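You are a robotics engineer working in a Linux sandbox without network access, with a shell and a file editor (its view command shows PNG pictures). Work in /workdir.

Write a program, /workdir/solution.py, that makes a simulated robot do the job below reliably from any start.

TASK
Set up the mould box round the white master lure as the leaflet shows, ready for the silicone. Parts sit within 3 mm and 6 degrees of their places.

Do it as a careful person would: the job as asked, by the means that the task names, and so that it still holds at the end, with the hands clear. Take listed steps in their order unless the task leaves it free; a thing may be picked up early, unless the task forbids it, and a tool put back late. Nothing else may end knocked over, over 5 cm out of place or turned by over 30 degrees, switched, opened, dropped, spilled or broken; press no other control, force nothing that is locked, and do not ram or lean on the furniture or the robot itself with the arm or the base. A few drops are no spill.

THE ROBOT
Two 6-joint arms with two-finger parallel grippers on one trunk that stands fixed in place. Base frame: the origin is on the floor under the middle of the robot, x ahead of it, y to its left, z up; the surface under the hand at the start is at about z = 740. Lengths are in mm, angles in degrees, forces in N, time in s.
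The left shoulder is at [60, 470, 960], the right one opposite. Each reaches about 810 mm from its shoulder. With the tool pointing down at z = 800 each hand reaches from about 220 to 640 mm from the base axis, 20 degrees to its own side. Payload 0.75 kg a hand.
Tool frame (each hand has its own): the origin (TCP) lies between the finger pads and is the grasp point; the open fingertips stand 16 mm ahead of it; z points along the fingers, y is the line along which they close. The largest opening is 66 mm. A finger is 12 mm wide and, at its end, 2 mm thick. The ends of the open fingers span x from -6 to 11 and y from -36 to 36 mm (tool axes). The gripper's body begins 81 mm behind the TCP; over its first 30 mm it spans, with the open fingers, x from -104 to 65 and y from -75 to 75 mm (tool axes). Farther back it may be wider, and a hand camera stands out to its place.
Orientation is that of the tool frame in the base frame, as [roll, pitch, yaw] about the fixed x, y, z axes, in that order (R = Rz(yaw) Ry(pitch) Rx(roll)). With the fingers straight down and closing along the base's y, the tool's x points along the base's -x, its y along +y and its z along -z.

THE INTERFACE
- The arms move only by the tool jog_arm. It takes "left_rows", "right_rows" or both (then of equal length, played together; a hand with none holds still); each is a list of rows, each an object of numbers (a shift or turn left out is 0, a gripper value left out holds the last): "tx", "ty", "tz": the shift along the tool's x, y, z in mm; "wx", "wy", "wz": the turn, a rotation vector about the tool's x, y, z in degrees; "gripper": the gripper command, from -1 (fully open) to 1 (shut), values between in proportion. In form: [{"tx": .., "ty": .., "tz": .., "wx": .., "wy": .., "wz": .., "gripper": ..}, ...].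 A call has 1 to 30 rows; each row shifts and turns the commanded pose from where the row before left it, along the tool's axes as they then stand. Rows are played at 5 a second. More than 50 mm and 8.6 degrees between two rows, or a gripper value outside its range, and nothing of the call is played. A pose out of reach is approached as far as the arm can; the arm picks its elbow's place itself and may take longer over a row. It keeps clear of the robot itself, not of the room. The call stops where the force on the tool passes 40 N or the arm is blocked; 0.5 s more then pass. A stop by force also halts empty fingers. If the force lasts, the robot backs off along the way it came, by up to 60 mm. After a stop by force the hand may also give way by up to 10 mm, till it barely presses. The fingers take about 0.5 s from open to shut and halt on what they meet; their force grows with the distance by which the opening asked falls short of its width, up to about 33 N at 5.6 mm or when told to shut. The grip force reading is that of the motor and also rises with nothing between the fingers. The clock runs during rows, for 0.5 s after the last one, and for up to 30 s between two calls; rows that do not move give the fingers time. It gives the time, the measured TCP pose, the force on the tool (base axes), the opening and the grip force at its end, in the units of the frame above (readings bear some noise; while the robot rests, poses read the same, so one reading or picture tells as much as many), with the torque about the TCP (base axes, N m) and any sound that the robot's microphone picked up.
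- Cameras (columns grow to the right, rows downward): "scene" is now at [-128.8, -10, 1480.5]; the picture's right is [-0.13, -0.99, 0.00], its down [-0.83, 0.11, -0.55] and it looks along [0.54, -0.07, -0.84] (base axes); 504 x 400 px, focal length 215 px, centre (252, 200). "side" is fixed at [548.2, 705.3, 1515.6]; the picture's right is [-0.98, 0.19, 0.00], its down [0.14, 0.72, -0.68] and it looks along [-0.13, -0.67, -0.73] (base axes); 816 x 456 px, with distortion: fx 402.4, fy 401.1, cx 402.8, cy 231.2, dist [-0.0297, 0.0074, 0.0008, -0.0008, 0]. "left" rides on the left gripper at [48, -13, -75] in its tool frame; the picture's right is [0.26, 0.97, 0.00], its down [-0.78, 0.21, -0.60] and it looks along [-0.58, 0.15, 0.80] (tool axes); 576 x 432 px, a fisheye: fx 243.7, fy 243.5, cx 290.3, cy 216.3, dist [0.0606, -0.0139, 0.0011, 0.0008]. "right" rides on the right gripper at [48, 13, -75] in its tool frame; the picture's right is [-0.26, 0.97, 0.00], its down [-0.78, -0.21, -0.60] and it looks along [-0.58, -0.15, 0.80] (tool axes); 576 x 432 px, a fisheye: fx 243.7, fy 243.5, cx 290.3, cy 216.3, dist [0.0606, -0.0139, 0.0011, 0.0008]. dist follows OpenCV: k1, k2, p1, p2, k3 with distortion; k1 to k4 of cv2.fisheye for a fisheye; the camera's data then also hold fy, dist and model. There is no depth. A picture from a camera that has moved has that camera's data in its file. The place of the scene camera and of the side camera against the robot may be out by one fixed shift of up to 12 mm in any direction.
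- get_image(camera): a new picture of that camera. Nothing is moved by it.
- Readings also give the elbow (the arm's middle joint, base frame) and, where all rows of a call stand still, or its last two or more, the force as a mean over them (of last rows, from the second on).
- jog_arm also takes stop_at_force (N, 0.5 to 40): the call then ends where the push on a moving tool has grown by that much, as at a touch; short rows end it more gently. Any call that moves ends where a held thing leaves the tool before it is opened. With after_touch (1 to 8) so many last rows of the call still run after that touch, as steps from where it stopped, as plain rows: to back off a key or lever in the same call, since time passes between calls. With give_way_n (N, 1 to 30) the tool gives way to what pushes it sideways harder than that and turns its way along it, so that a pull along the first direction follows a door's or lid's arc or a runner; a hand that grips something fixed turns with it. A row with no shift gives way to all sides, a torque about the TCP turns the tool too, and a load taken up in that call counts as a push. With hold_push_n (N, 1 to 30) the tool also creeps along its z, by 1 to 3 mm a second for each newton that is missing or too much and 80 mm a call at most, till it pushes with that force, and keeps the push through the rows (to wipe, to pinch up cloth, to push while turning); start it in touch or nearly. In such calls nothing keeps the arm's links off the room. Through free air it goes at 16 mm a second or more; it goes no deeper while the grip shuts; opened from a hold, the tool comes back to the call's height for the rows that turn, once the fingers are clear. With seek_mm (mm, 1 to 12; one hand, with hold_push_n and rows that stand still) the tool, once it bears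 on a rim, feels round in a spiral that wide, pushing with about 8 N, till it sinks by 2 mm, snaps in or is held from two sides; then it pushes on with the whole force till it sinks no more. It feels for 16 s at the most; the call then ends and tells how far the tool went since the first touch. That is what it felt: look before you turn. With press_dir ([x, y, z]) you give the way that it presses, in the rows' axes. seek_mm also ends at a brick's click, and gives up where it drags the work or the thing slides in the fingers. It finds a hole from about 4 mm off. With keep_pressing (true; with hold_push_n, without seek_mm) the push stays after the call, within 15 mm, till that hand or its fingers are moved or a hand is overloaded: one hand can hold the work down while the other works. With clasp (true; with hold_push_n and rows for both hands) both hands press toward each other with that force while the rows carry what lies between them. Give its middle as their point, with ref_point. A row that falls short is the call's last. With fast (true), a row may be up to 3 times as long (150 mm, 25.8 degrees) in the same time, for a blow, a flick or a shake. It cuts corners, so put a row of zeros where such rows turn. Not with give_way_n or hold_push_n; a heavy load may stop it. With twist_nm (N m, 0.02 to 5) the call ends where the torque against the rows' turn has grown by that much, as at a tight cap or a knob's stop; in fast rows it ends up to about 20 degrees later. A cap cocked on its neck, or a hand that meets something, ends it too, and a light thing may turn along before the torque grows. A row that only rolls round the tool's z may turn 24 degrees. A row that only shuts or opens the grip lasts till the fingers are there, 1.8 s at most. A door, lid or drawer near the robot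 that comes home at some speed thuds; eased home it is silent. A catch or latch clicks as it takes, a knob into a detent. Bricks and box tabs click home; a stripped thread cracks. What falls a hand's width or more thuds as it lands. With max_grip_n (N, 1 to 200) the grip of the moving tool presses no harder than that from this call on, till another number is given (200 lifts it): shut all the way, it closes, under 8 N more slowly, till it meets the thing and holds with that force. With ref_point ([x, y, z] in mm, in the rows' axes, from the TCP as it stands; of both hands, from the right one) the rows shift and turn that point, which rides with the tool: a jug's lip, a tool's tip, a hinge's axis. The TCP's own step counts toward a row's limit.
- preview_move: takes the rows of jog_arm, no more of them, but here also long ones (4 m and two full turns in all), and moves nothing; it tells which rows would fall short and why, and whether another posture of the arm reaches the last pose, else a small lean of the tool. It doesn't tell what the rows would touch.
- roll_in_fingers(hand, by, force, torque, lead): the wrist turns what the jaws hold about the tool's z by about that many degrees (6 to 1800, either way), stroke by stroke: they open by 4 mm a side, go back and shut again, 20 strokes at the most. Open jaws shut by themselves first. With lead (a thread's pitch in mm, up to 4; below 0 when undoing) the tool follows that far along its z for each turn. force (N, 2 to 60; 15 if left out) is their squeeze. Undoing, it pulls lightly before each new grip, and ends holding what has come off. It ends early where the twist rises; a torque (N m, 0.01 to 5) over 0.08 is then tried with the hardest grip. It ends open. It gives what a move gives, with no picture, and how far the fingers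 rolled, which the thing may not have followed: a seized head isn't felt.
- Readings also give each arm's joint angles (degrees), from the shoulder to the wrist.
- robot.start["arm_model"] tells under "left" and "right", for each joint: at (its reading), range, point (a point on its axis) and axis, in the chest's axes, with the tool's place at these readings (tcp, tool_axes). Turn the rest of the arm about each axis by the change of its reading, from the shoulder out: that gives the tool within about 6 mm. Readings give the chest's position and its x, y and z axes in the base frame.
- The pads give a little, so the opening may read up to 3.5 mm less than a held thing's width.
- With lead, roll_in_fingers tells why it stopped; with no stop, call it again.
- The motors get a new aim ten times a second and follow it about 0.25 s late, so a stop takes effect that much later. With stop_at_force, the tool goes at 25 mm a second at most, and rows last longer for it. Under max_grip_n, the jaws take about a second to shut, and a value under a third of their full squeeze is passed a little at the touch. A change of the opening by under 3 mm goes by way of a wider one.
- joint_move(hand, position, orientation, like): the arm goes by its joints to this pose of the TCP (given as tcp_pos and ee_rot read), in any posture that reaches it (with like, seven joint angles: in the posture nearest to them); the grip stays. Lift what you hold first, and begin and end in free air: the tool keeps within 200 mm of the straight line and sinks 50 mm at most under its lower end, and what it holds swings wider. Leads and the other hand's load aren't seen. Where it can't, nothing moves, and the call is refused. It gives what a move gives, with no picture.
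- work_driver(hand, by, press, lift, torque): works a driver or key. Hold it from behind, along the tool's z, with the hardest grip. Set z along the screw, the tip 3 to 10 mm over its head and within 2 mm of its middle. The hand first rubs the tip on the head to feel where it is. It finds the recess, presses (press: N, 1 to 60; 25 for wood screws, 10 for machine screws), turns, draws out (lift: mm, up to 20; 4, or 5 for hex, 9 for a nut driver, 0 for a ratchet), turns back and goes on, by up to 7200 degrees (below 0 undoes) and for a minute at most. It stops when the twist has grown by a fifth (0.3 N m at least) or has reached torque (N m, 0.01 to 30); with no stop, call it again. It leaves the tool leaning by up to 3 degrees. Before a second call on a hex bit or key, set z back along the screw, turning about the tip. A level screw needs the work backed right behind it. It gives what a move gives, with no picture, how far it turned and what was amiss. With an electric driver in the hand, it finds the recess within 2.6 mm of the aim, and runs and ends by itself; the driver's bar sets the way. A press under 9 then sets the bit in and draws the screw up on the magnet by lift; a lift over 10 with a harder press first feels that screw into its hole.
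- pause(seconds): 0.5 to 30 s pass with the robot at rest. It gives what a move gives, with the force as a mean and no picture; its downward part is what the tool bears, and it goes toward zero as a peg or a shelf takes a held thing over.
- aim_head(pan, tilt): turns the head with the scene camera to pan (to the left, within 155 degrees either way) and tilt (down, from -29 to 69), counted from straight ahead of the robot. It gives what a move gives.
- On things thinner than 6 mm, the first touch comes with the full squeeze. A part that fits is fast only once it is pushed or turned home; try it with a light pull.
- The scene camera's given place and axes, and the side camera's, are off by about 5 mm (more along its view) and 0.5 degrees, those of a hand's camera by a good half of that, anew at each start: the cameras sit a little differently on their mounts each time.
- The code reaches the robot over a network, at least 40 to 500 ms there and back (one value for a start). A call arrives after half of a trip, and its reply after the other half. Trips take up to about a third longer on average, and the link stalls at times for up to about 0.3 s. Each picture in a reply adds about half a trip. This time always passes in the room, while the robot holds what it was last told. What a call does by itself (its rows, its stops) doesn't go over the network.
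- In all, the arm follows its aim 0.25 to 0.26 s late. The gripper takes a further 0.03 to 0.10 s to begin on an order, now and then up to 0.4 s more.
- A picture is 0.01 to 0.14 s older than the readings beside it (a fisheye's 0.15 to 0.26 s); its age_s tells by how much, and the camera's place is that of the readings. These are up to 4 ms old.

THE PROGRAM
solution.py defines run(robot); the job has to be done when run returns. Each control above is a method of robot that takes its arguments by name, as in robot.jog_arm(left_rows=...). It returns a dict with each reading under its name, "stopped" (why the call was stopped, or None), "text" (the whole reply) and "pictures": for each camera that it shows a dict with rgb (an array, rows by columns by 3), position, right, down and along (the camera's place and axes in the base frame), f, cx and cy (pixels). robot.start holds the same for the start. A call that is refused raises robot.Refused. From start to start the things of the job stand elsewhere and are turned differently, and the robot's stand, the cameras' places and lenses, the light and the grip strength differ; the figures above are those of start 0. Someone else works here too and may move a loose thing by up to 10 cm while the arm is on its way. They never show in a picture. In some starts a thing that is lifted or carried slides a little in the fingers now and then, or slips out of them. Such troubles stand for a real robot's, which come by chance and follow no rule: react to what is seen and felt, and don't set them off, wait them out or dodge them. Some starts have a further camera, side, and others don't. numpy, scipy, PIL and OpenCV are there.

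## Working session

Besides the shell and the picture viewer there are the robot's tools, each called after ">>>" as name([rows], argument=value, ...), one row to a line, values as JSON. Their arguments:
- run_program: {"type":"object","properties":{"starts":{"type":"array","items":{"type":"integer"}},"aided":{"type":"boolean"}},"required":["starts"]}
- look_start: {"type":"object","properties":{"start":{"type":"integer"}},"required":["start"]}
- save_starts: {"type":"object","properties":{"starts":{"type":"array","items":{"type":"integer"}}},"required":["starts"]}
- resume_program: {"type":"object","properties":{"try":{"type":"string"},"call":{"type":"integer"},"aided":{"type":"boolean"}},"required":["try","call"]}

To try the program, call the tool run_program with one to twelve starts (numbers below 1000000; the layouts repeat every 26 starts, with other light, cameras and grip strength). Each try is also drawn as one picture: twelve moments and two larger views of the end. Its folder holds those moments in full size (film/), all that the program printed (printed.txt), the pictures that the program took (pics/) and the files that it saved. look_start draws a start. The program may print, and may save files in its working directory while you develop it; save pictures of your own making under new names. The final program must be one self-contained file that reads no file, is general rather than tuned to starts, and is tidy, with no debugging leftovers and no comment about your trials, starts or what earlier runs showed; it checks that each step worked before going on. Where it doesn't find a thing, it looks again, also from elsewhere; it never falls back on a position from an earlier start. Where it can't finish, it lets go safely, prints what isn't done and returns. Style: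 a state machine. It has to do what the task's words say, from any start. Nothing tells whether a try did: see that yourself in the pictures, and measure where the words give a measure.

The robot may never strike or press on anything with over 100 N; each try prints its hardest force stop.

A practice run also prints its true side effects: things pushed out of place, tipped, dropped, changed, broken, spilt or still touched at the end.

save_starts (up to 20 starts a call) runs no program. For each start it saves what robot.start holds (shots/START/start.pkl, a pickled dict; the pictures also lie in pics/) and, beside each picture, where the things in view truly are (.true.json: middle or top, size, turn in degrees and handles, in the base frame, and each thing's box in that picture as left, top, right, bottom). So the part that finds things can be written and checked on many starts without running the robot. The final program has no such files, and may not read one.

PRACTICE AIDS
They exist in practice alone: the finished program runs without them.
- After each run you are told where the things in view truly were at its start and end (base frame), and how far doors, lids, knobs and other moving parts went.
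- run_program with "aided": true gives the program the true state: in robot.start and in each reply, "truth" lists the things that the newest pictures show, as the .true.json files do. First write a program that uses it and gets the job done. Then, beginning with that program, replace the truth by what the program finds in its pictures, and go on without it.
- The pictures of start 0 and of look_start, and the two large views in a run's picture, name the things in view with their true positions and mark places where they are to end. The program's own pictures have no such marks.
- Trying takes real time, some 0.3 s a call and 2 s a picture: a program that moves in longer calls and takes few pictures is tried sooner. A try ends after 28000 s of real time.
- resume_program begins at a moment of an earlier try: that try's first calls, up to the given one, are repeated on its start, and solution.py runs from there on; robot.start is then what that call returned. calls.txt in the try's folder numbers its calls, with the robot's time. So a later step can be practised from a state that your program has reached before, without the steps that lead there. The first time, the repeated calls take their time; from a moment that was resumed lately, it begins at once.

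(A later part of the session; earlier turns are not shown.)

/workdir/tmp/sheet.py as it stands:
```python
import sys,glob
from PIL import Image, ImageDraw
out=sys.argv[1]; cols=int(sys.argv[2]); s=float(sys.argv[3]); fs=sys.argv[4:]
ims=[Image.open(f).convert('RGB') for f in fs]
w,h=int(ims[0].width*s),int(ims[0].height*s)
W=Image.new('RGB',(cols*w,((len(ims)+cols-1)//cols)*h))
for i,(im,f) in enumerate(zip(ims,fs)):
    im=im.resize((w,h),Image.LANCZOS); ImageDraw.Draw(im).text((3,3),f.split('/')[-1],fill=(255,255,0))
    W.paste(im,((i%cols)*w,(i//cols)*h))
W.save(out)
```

View /workdir/tmp/a.png

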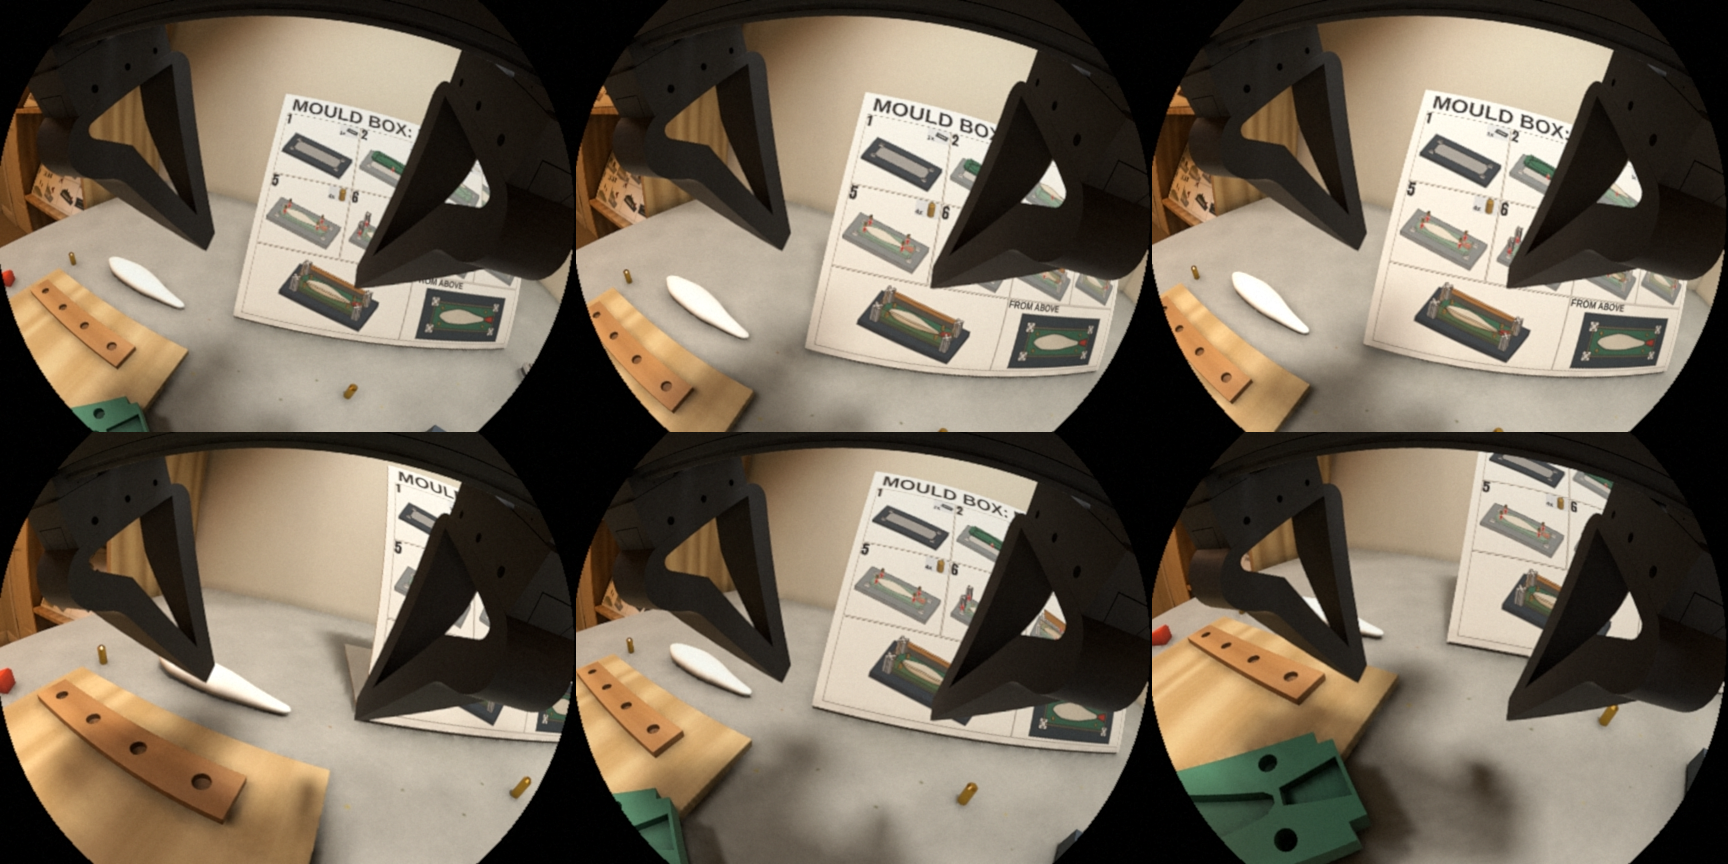

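```bash
cd /workdir; P=runs/003_start0/pics; python3 tmp/sheet.py tmp/a.png 3 1 $P/043_right.png $P/045_right.png $P/047_right.png $P/050_right.png $P/054_right.png $P/057_right.png $P/059_right.png $P/061_right.png $P/064_right.png;  python3 tmp/sheet.py tmp/b.png 3 1 $P/018_left.png $P/020_left.png $P/022_left.png $P/027_left.png $P/029_left.png $P/031_left.png $P/033_left.png $P/036_left.png $P/041_left.png
```

```text
(no output)
```

View /workdir/tmp/a.png

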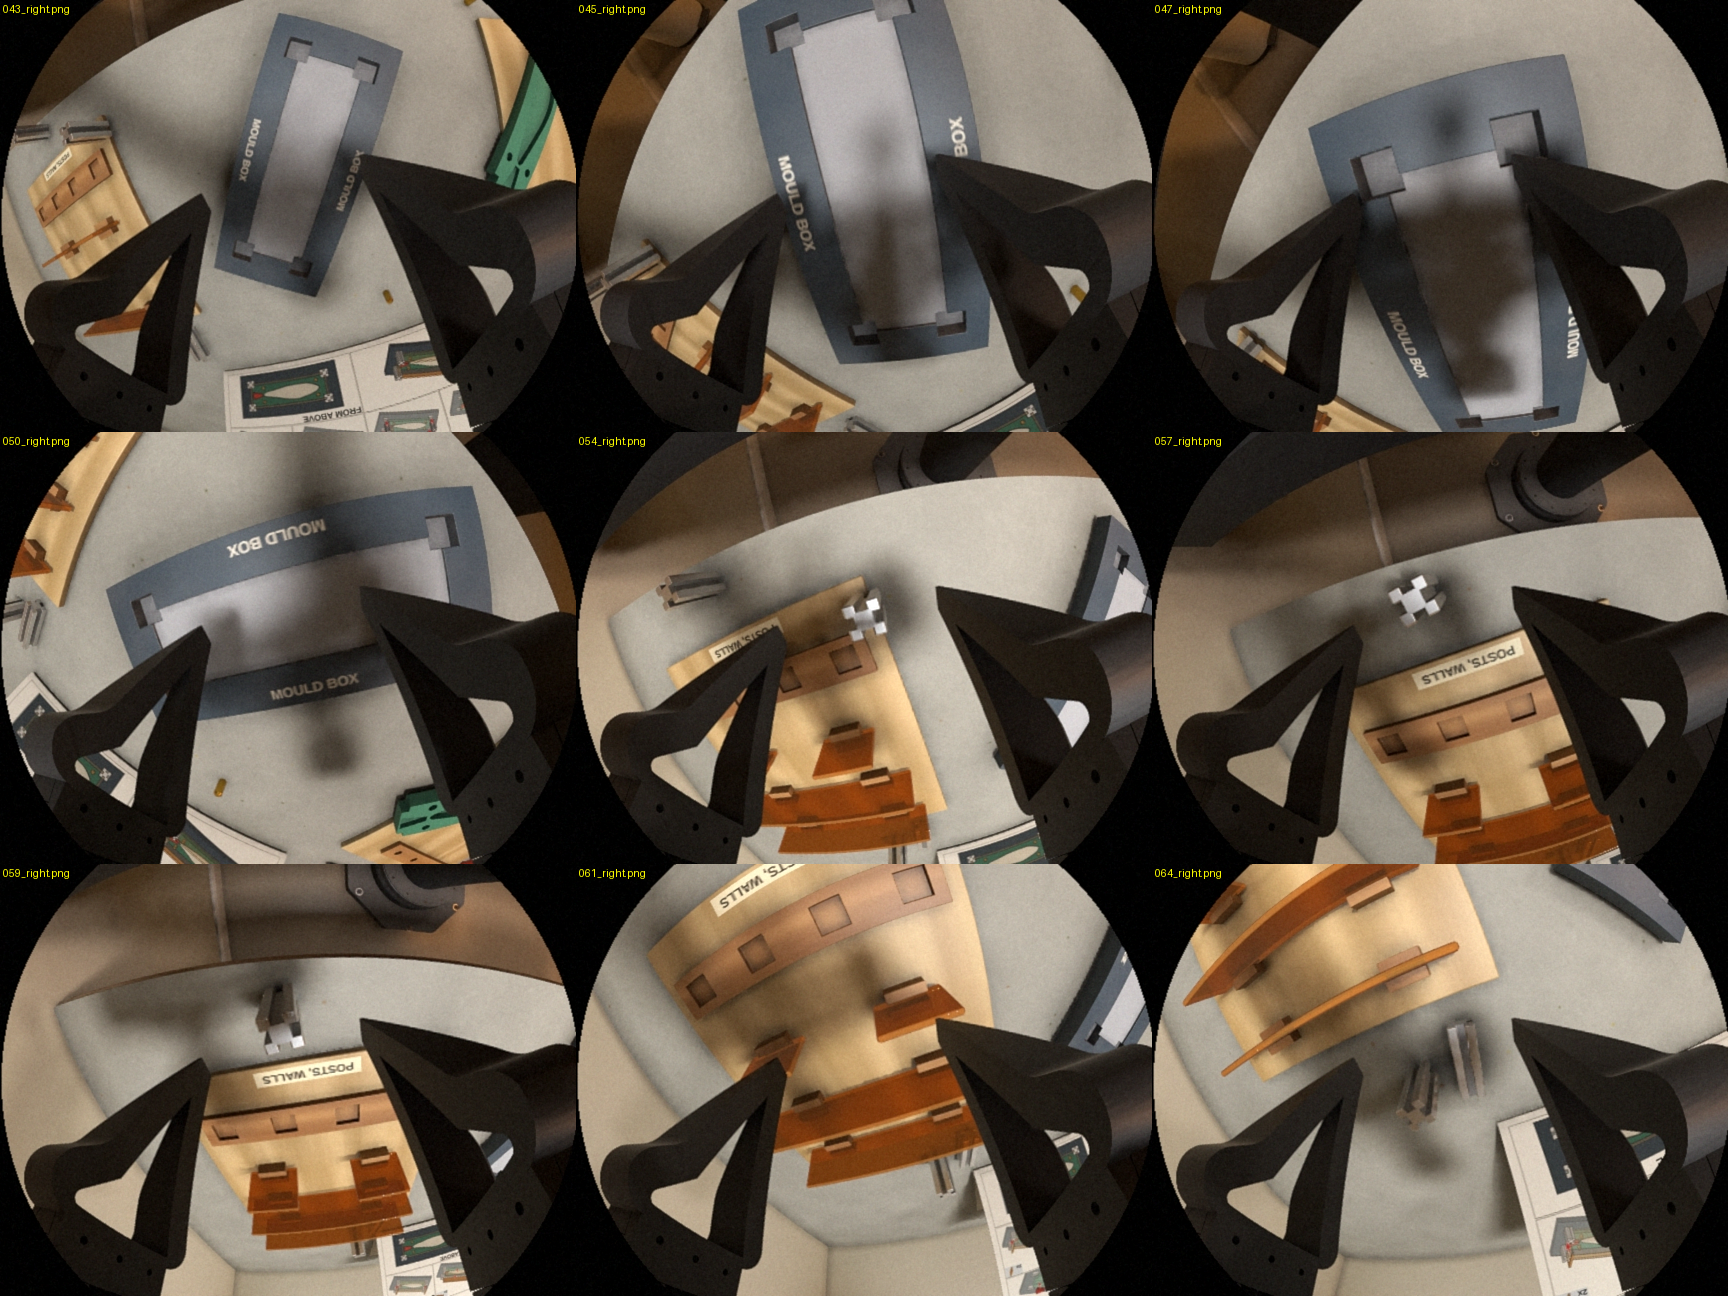

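View /workdir/tmp/b.png

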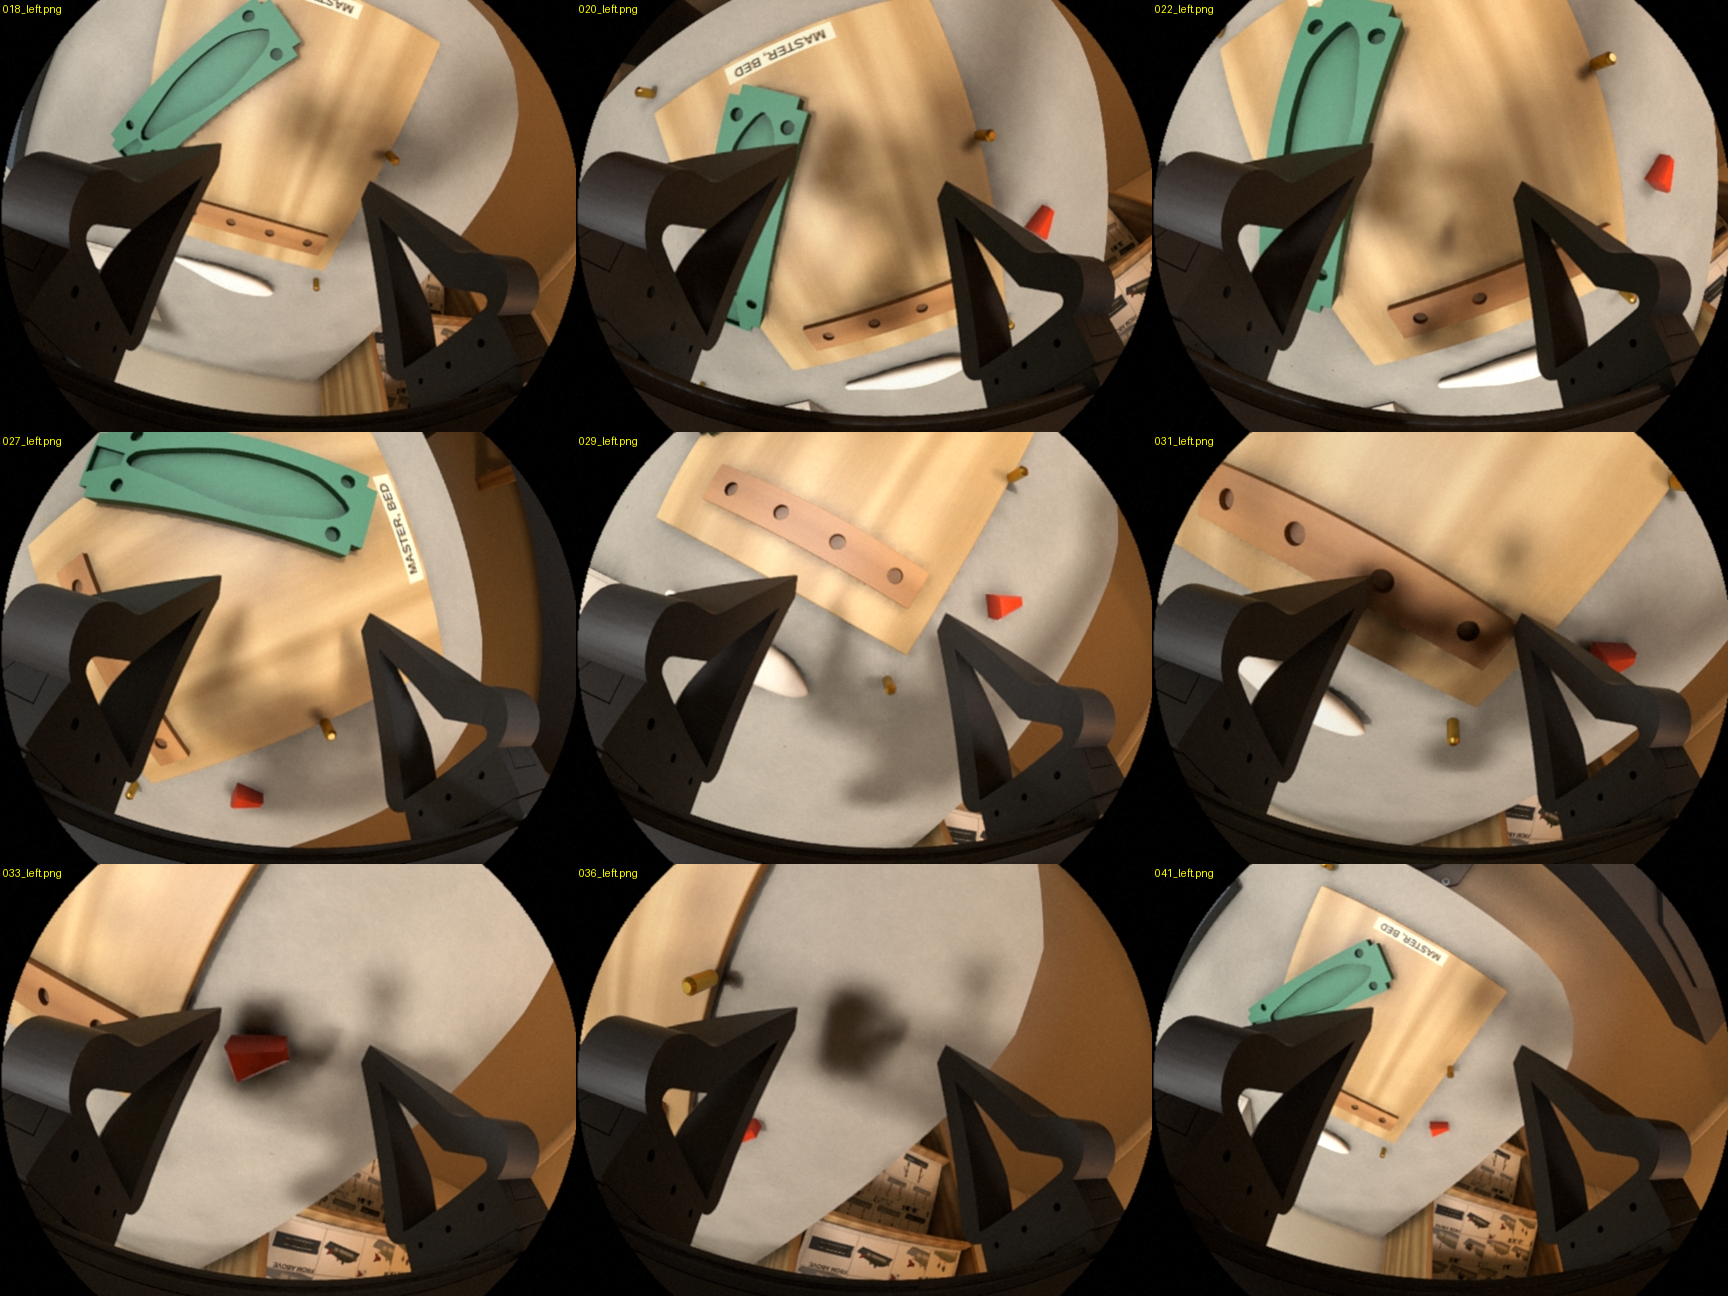

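```bash
cd /workdir; mkdir -p src; cat > tmp/kin0.py <<'E'
import pickle,numpy as np
from scipy.spatial.transform import Rotation as Rot
def Rz(a): c,s=np.cos(np.radians(a)),np.sin(np.radians(a)); return np.array([[c,-s,0],[s,c,0],[0,0,1.]])
def Ry(a): c,s=np.cos(np.radians(a)),np.sin(np.radians(a)); return np.array([[c,0,s],[0,1.,0],[-s,0,c]])
for s in range(0,32,3):
    d=pickle.load(open(f'shots/{s}/start.pkl','rb'))
    for h,sg in(('left',-1),('right',1)):
        m=d['arm_model'][h]; P=np.array(m['point']); q=m['at']
        u=P[3]-P[1]; f=P[5]-P[3]; t=np.array(m['tcp'])-P[5]
        R=Rz(sg*q[0])@Ry(q[1]+q[3])@Rz(sg*q[4])@Ry(q[5])@Rz(sg*q[6])
        print(s,h,P[1],'%.2f %.2f %.2f'%(np.linalg.norm(u),np.linalg.norm(f),np.linalg.norm(t)),'%.2f'%(np.degrees(np.arctan2(np.hypot(*u[:2]),u[2]))-q[1]),np.round(Rot.from_matrix(R.T@np.array(m['tool_axes']).T).as_rotvec(degrees=True),2), np.round(R.T@t,2), np.round(np.array(d[h+'_tcp_pos'])-m['tcp'],1))
    for h in ('left','right'):
        p=d['pictures'][h]; R=Rot.from_euler('xyz',d[h+'_ee_rot'],degrees=True).as_matrix()
        print('   ',h,np.round(R.T@(p['position']-d[h+'_tcp_pos']),1),np.round(R.T@p['along'],3),np.round(R.T@p['right'],3),p['f'],p['fy'],p['cx'],p['cy'],p['dist'],p['rgb'].shape)
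    p=d['pictures']['scene']; print('   ',p['position'],p['f'],p['rgb'].shape)
E
python3 tmp/kin0.py
```

```text
0 left [ 60. 470.   0.] 305.91 299.95 199.81 11.23 [ 0.   -0.04 -0.05] [-7.0000e-02  2.0000e-02  1.9981e+02] [0.000e+00 2.000e-01 9.601e+02]
0 right [  60. -470.    0.] 305.87 299.99 199.71 11.23 [-0.   -0.05  0.05] [-7.0000e-02  2.0000e-02  1.9971e+02] [0.000e+00 3.000e-01 9.601e+02]
    left [ 49.6 -12.7 -73.6] [-0.578  0.151  0.802] [0.254 0.967 0.002] 243.7 243.5 290.3 216.3 [ 0.0606 -0.0139  0.0011  0.0008] (432, 576, 3)
    right [ 47.7  13.2 -74.5] [-0.577 -0.155  0.802] [-0.258  0.966  0.001] 243.7 243.5 290.3 216.3 [ 0.0606 -0.0139  0.0011  0.0008] (432, 576, 3)
    [-128.8  -10.  1480.5] 215.0 (400, 504, 3)
3 left [ 60. 470.   0.] 305.89 300.03 199.82 11.23 [-0.01 -0.05 -0.04] [-7.0000e-02  6.0000e-02  1.9982e+02] [0.0e+00 3.0e-01 9.6e+02]
3 right [  60. -470.    0.] 305.81 300.04 199.71 11.22 [-0.01 -0.05  0.04] [-1.5000e-01 -0.0000e+00  1.9971e+02] [-2.0e-01  3.0e-01  9.6e+02]
    left [ 47.1 -13.7 -73.8] [-0.577  0.151  0.803] [0.255 0.967 0.002] 243.7 243.5 290.3 216.3 [ 0.0606 -0.0139  0.0011  0.0008] (432, 576, 3)
    right [ 48.6  12.2 -74.8] [-0.577 -0.154  0.802] [-0.256  0.967  0.001] 243.7 243.5 290.3 216.3 [ 0.0606 -0.0139  0.0011  0.0008] (432, 576, 3)
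    [-123.6   12.4 1486.8] 216.3 (400, 504, 3)
6 left [ 60. 470.   0.] 305.84 300.08 199.82 11.22 [ 0.   -0.04 -0.05] [-3.0000e-02  2.0000e-02  1.9982e+02] [  0.    0.  960.1]
6 right [  60. -470.    0.] 305.82 299.93 199.71 11.24 [-0.   -0.05  0.04] [-6.0000e-02  1.0000e-02  1.9971e+02] [1.000e-01 1.000e-01 9.601e+02]
    left [ 47.1 -12.4 -73.7] [-0.578  0.153  0.802] [0.256 0.967 0.001] 243.7 243.5 290.3 216.3 [ 0.0606 -0.0139  0.0011  0.0008] (432, 576, 3)
    right [ 48.3  11.9 -74.6] [-0.577 -0.152  0.803] [-0.256  0.967 -0.001] 243.7 243.5 290.3 216.3 [ 0.0606 -0.0139  0.0011  0.0008] (432, 576, 3)
    [-120.3   -7.1 1490.3] 232.5 (400, 504, 3)
9 left [ 60. 470.   0.] 305.79 300.03 199.82 11.22 [-0.01 -0.05 -0.05] [-1.2000e-01  0.0000e+00  1.9982e+02] [-2.000e-01  0.000e+00  9.599e+02]
9 right [  60. -470.    0.] 305.90 299.95 199.71 11.22 [-0.   -0.05  0.05] [-1.3000e-01  6.0000e-02  1.9971e+02] [-1.0e-01  0.0e+00  9.6e+02]
    left [ 47.1 -11.6 -74. ] [-0.576  0.151  0.803] [0.255 0.967 0.   ] 243.7 243.5 290.3 216.3 [ 0.0606 -0.0139  0.0011  0.0008] (432, 576, 3)
    right [ 47.7  12.1 -74.8] [-0.576 -0.154  0.803] [-0.257  0.966  0.001] 243.7 243.5 290.3 216.3 [ 0.0606 -0.0139  0.0011  0.0008] (432, 576, 3)
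    [-134.3   -5.1 1474.7] 228.9 (400, 504, 3)
12 left [ 60. 470.   0.] 305.83 300.05 199.72 11.22 [-0.01 -0.05 -0.05] [-1.1000e-01 -1.0000e-02  1.9972e+02] [ 1.0e-01 -2.0e-01  9.6e+02]
12 right [  60. -470.    0.] 305.88 299.97 199.71 11.22 [-0.   -0.04  0.04] [-7.0000e-02  5.0000e-02  1.9971e+02] [  0.    0.  959.8]
    left [ 48.4 -11.3 -73.7] [-0.576  0.152  0.803] [0.256 0.967 0.001] 243.7 243.5 290.3 216.3 [ 0.0606 -0.0139  0.0011  0.0008] (432, 576, 3)
    right [ 47.6  12.4 -74.8] [-0.577 -0.153  0.802] [-0.256  0.967  0.   ] 243.7 243.5 290.3 216.3 [ 0.0606 -0.0139  0.0011  0.0008] (432, 576, 3)
    [-136.     3.1 1473.1] 206.8 (400, 504, 3)
15 left [ 60. 470.   0.] 305.84 300.00 199.72 11.22 [ 0.   -0.05 -0.05] [-1.3000e-01 -2.0000e-02  1.9972e+02] [-1.000e-01  1.000e-01  9.602e+02]
15 right [  60. -470.    0.] 305.87 300.03 199.71 11.22 [ 0.01 -0.04  0.05] [-1.0000e-01 -2.0000e-02  1.9971e+02] [0.0e+00 1.0e-01 9.6e+02]
    left [ 49.  -13.9 -73.6] [-0.577  0.152  0.803] [0.255 0.967 0.001] 243.7 243.5 290.3 216.3 [ 0.0606 -0.0139  0.0011  0.0008] (432, 576, 3)
    right [ 48.6  13.2 -74.8] [-0.577 -0.155  0.802] [-0.256  0.967  0.002] 243.7 243.5 290.3 216.3 [ 0.0606 -0.0139  0.0011  0.0008] (432, 576, 3)
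    [-125.3   -5.6 1483.9] 245.5 (400, 504, 3)
18 left [ 60. 470.   0.] 305.84 300.03 199.72 11.22 [ 0.   -0.05 -0.04] [-8.0000e-02  1.0000e-02  1.9972e+02] [0.000e+00 1.000e-01 9.598e+02]
18 right [  60. -470.    0.] 305.89 300.03 199.71 11.22 [ 0.   -0.05  0.05] [-1.0000e-01  2.0000e-02  1.9971e+02] [-1.000e-01  0.000e+00  9.599e+02]
    left [ 48.8 -12.1 -74.4] [-0.576  0.153  0.803] [0.258 0.966 0.   ] 243.7 243.5 290.3 216.3 [ 0.0606 -0.0139  0.0011  0.0008] (432, 576, 3)
    right [ 47.9  12.8 -74.8] [-0.577 -0.151  0.803] [-0.254  0.967 -0.   ] 243.7 243.5 290.3 216.3 [ 0.0606 -0.0139  0.0011  0.0008] (432, 576, 3)
    [-128.3   -8.2 1480.8] 237.9 (400, 504, 3)
21 left [ 60. 470.   0.] 305.84 299.96 199.72 11.23 [-0.01 -0.04 -0.05] [-1.1000e-01  3.0000e-02  1.9972e+02] [-1.0e-01 -2.0e-01  9.6e+02]
21 right [  60. -470.    0.] 305.85 300.08 199.81 11.22 [ 0.01 -0.05  0.05] [-1.2000e-01 -6.0000e-02  1.9981e+02] [-3.000e-01 -1.000e-01  9.599e+02]
    left [ 49.3 -12.5 -73.8] [-0.577  0.153  0.803] [ 0.256  0.967 -0.   ] 243.7 243.5 290.3 216.3 [ 0.0606 -0.0139  0.0011  0.0008] (432, 576, 3)
    right [ 47.6  13.5 -74.9] [-0.578 -0.153  0.802] [-0.255  0.967 -0.   ] 243.7 243.5 290.3 216.3 [ 0.0606 -0.0139  0.0011  0.0008] (432, 576, 3)
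    [-1.269e+02  8.000e-01  1.482e+03] 261.6 (400, 504, 3)
24 left [ 60. 470.   0.] 305.83 300.00 199.73 11.23 [ 0.   -0.05 -0.04] [-4.0000e-02  5.0000e-02  1.9973e+02] [  0.    0.  960.1]
24 right [  60. -470.    0.] 305.89 300.01 199.71 11.23 [ 0.01 -0.04  0.05] [-4.0000e-02  4.0000e-02  1.9971e+02] [  0.   0. 960.]
    left [ 48.9 -12.  -73.8] [-0.577  0.152  0.802] [0.256 0.967 0.001] 243.7 243.5 290.3 216.3 [ 0.0606 -0.0139  0.0011  0.0008] (432, 576, 3)
    right [ 47.4  12.7 -74.7] [-0.576 -0.153  0.803] [-0.256  0.967  0.001] 243.7 243.5 290.3 216.3 [ 0.0606 -0.0139  0.0011  0.0008] (432, 576, 3)
    [-117.     6.8 1494.8] 197.7 (400, 504, 3)
27 left [ 60. 470.   0.] 305.88 299.95 199.72 11.23 [ 0.   -0.04 -0.04] [-5.0000e-02 -7.0000e-02  1.9972e+02] [-1.000e-01  0.000e+00  9.597e+02]
27 right [  60. -470.    0.] 305.82 300.00 199.71 11.23 [ 0.   -0.04  0.05] [-7.0000e-02 -2.0000e-02  1.9971e+02] [  0.    0.  960.1]
    left [ 48.8 -13.4 -74.3] [-0.576  0.153  0.803] [ 0.256  0.967 -0.   ] 243.7 243.5 290.3 216.3 [ 0.0606 -0.0139  0.0011  0.0008] (432, 576, 3)
    right [ 48.5  13.4 -74.8] [-0.576 -0.153  0.803] [-0.256  0.967  0.   ] 243.7 243.5 290.3 216.3 [ 0.0606 -0.0139  0.0011  0.0008] (432, 576, 3)
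    [-115.1  -21.3 1501.5] 188.4 (400, 504, 3)
30 left [ 60. 470.   0.] 305.85 299.98 199.82 11.23 [ 0.01 -0.05 -0.05] [-7.0000e-02 -1.0000e-01  1.9982e+02] [-1.000e-01  1.000e-01  9.601e+02]
30 right [  60. -470.    0.] 305.80 300.06 199.71 11.22 [-0.01 -0.05  0.04] [-8.0000e-02 -6.0000e-02  1.9971e+02] [2.000e-01 1.000e-01 9.602e+02]
    left [ 48.7 -12.  -74.2] [-0.577  0.154  0.802] [ 0.256  0.967 -0.001] 243.7 243.5 290.3 216.3 [ 0.0606 -0.0139  0.0011  0.0008] (432, 576, 3)
    right [ 47.9  12.7 -74.4] [-0.578 -0.153  0.801] [-0.257  0.966 -0.001] 243.7 243.5 290.3 216.3 [ 0.0606 -0.0139  0.0011  0.0008] (432, 576, 3)
    [-1.1520e+02 -1.4000e+00  1.4973e+03] 241.3 (400, 504, 3)
```

View /workdir/runs/003_start0/film.png

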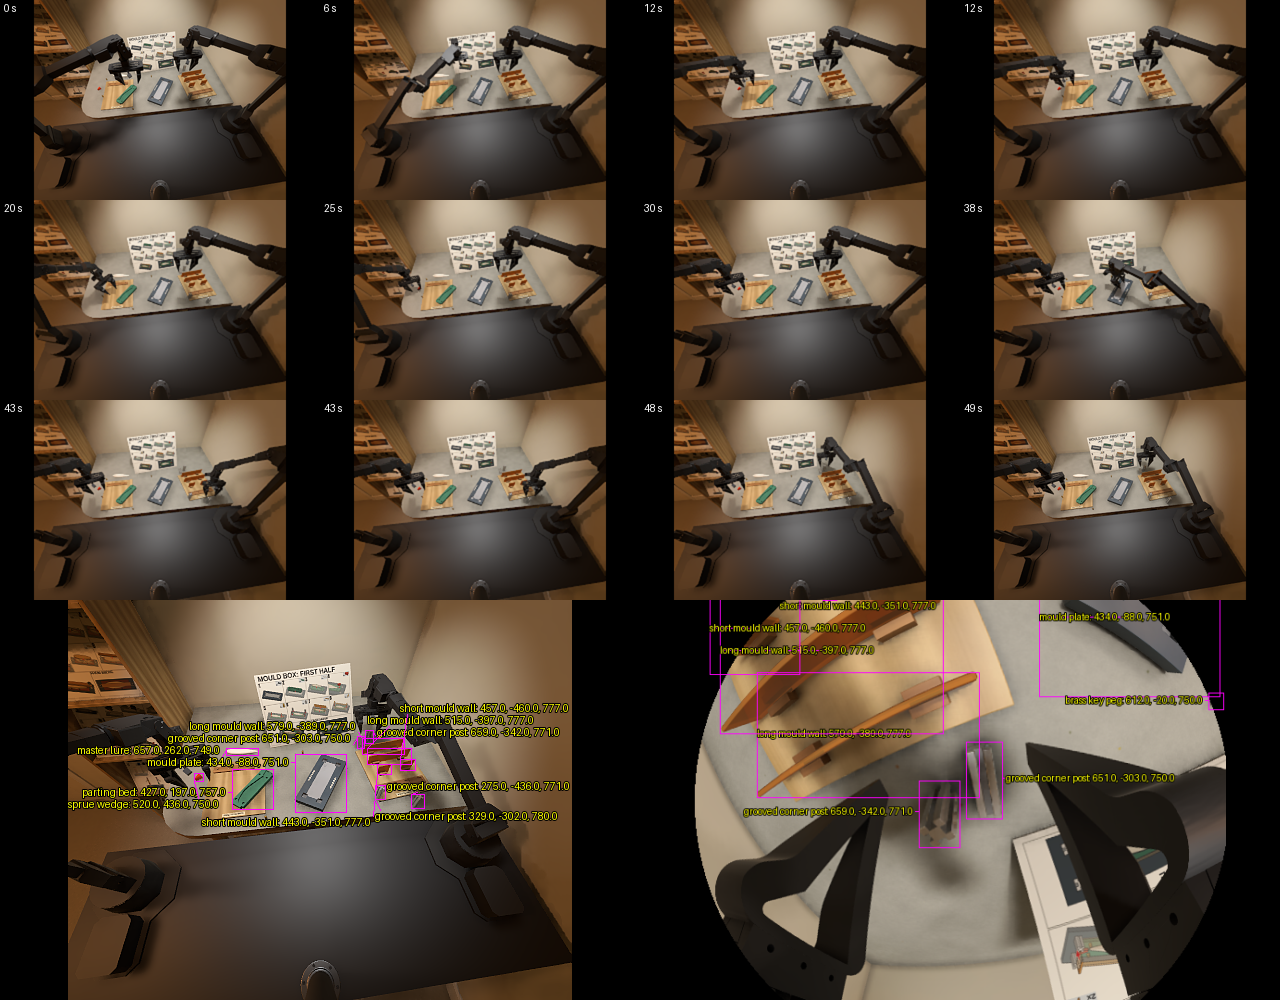

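```bash
cd /workdir; cat > src/kin.py <<'E'
import numpy as np, cv2, time, pickle
from scipy.spatial.transform import Rotation as Rot

def Rx(a):
    c, s = np.cos(np.radians(a)), np.sin(np.radians(a))
    return np.array([[1., 0, 0], [0, c, -s], [0, s, c]])
def Ry(a):
    c, s = np.cos(np.radians(a)), np.sin(np.radians(a))
    return np.array([[c, 0, s], [0, 1., 0], [-s, 0, c]])
def Rz(a):
    c, s = np.cos(np.radians(a)), np.sin(np.radians(a))
    return np.array([[c, -s, 0], [s, c, 0], [0, 0, 1.]])
def pose(R=None, p=(0, 0, 0)):
    T = np.eye(4)
    if R is not None: T[:3, :3] = R
    T[:3, 3] = p
    return T
def inv(T):
    return pose(T[:3, :3].T, -T[:3, :3].T @ T[:3, 3])
def rotvec(R): return np.degrees(Rot.from_matrix(R).as_rotvec())
def rotmat(w): return cv2.Rodrigues(np.radians(np.asarray(w, float)))[0]
def wrap(a): return (a + 180.) % 360. - 180.
DOWN = np.diag([-1., 1, -1])
def down(yaw=0, pitch=0): return Rz(yaw) @ Ry(pitch) @ DOWN
SIGN = {'left': -1, 'right': 1}
UPPER, BEND, FORE, HAND = 305.85, 11.225, 300., 199.75
LO = np.array([-175, -104, 2, -175, -105, -175.]); HI = np.array([175, 70, 178, 175, 126, 175.])
def shoulder(h): return np.array([60., -470. * SIGN[h], 960.])
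def fk(h, q):
    s = SIGN[h]
    A = Rz(s * q[0]); B = A @ Ry(q[1] + q[2])
    w = shoulder(h) + A @ Ry(q[1] + BEND)[:, 2] * UPPER + B[:, 2] * FORE
    R = B @ Rz(s * q[3]) @ Ry(q[4]) @ Rz(s * q[5])
    return pose(R, w + R[:, 2] * HAND)
def ik(h, T):
    s = SIGN[h]
    w = T[:3, 3] - T[:3, 2] * HAND - shoulder(h)
    d = np.linalg.norm(w)
    c = (d * d - UPPER ** 2 - FORE ** 2) / (2 * UPPER * FORE)
    if abs(c) > 1: return None
    e = np.arccos(c)
    a = np.arctan2(np.hypot(w[0], w[1]), w[2]) - np.arctan2(FORE * np.sin(e), UPPER + FORE * c)
    az = np.degrees(np.arctan2(w[1], w[0]))
    q1, q2 = np.degrees(a) - BEND, np.degrees(e) + BEND
    M = (Rz(az) @ Ry(q1 + q2)).T @ T[:3, :3]
    return np.array([s * az, q1, q2, s * np.degrees(np.arctan2(M[1, 2], M[0, 2])), np.degrees(np.arccos(np.clip(M[2, 2], -1, 1))), s * np.degrees(np.arctan2(M[2, 1], -M[2, 0]))])
def jac(h, q):
    T = fk(h, q); J = np.zeros((6, 6))
    for i in range(6):
        d = np.zeros(6); d[i] = .01; U = fk(h, q + d)
        J[:3, i] = (U[:3, 3] - T[:3, 3]) / .01; J[3:, i] = rotvec(U[:3, :3] @ T[:3, :3].T) / .01
    return J
def reading(r, h): return pose(Rot.from_euler('xyz', r[h + '_ee_rot'], degrees=True).as_matrix(), r[h + '_tcp_pos'])
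def joints(r, h): return np.delete(np.array(r[h + '_joint angles'], float), 2)
E
cat > src/explib.py <<'E'
class X:
    def __init__(s, robot):
        s.r = robot; s.last = robot.start; s.cmd = {h: reading(robot.start, h) for h in SIGN}; s.log = []
    def rec(s, kind, h, r, t0, **k):
        s.last = r
        s.log.append(dict(kind=kind, h=h, r=r, cmd=s.cmd[h].copy(), **k))
        qc = ik(h, s.cmd[h]); q = joints(r, h)
        print(len(s.log) - 1, kind, h[0], r['clock'], 'dp', np.round(np.array(r[h + '_tcp_pos']) - s.cmd[h][:3, 3], 1), 'dq', np.round(q - qc, 1) if qc is not None else None, 'F', r.get(h + '_mean force', r[h + '_wrist_force']), r[h + '_opening'], r['stopped'] or '', '%.1f' % (time.time() - t0))
    def rows(s, h, T, speed=40, turn=8):
        T0 = s.cmd[h]; w = rotvec(T0[:3, :3].T @ T[:3, :3]); d = T[:3, 3] - T0[:3, 3]
        n = int(max(1, np.ceil(np.linalg.norm(d) / speed), np.ceil(np.linalg.norm(w) / turn)))
        rows = []; R = T0[:3, :3]
        for i in range(n):
            t = R.T @ d / n
            rows.append(dict(zip(('tx', 'ty', 'tz', 'wx', 'wy', 'wz'), map(float, [*t, *(w / n)]))))
            R = R @ rotmat(w / n)
        return rows
    def go(s, h, T, speed=40, g=None, wait=0, **k):
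        q = ik(h, T)
        if q is None or q[2] < 22 or (q < LO).any() or (q > HI).any():
            print('UNREACHABLE', h, T[:3, 3], q); return None
        rows = s.rows(h, T, speed) + [{'tx': 0.}] * wait
        if g is not None: rows[0] = dict(rows[0], gripper=g)
        t0 = time.time(); r = s.r.jog_arm(**{h + '_rows': rows}, **k); s.cmd[h] = T.copy(); s.rec('go', h, r, t0)
        return r
    def pic(s, h, tag=''):
        r = s.r.get_image(camera=h)
        s.log.append(dict(kind='pic', h=h, r=s.last, pic=r['pictures'][h], truth=r.get('truth'), cmd=s.cmd.get(h), tag=tag))
        print(len(s.log) - 1, 'pic', h, tag)
    def truth(s, name):
        return [t for t in s.r.start['truth'] if t['name'] == name]
    def save(s): pickle.dump(s.log, open('log.pkl', 'wb'))
E
cat > src/exp2.py <<'E'
def run(robot):
    print('T0', time.time()); print(str(robot.start['truth'])[:600])
    x = X(robot)
    try: body(x)
    finally: x.save(); print('T1', time.time())
def camat(h, target, dist, yaw, pitch, off=(0,0,0)):
    R = down(yaw, pitch); cam = np.array([48, 13 * SIGN[h], -75.]); al = np.array([-.25, -.15 * SIGN[h], .95])
    return pose(R, np.array(target) + off - R @ (cam + al * dist))
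def body(x):
    T = {t['name']: t for t in x.r.start['truth']}
    pl = T['mould plate']; c = np.array(pl['centre'], float)
    h = 'right'
    print(x.r.preview_move(right_rows=[dict(tx=-500.)])['text'])
    x.go('left', pose(down(0, 0), (350, 300, 1000)))
    x.go(h, pose(down(0, -10), (400, -150, 950))); x.pic(h)
    for p, R in [((600, -120, 930), down(10, -60)), ((640, -140, 960), down(10, -70)), ((620, -60, 930), down(25, -65)), ((600, -200, 900), down(0, -55))]:
        if x.go(h, pose(R, p), wait=1): x.pic(h, 'leaf')
    x.go(h, pose(down(30, -15), c + (0, 0, 150)))
    T0 = pose(down(45, -20), c + (0, 0, 70)); x.go(h, T0, wait=2); x.pic(h, 'plate')
    q0 = ik(h, T0)
    for j in range(6):
        step = [.3, .5, .5, .6, .6, .6][j]
        for k, d in enumerate([1, 2, 3, 2, 1, 0, -1, -2, -3, -2, -1, 0]):
            q = q0.copy(); q[j] += d * step * (1.5 if j in (1, 2) else 1)
            x.go(h, fk(h, q))
            if k in (2, 4, 6, 8): x.pic(h, 'plate j%d' % j)
    x.go(h, pose(down(0, 0), (350, -300, 1000)))
    h = 'left'
    for name, ds in (('parting bed', (170, 130)), ('master lure', (160, 130)), ('sprue wedge', (125,))):
        t = T[name]
        for d in ds:
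            for yaw, pitch in ((-60, 0), (0, -10), (50, 0), (-20, -35)):
                G = camat(h, t['centre'], d, yaw, pitch)
                if G[2, 3] < 810: G[2, 3] = 810
                if x.go(h, G, wait=1): x.pic(h, name)
        x.go(h, pose(down(0, 0), (450, 300, 900)))
E
cat src/kin.py src/explib.py src/exp2.py > solution.py
```

```text
(no output)
```

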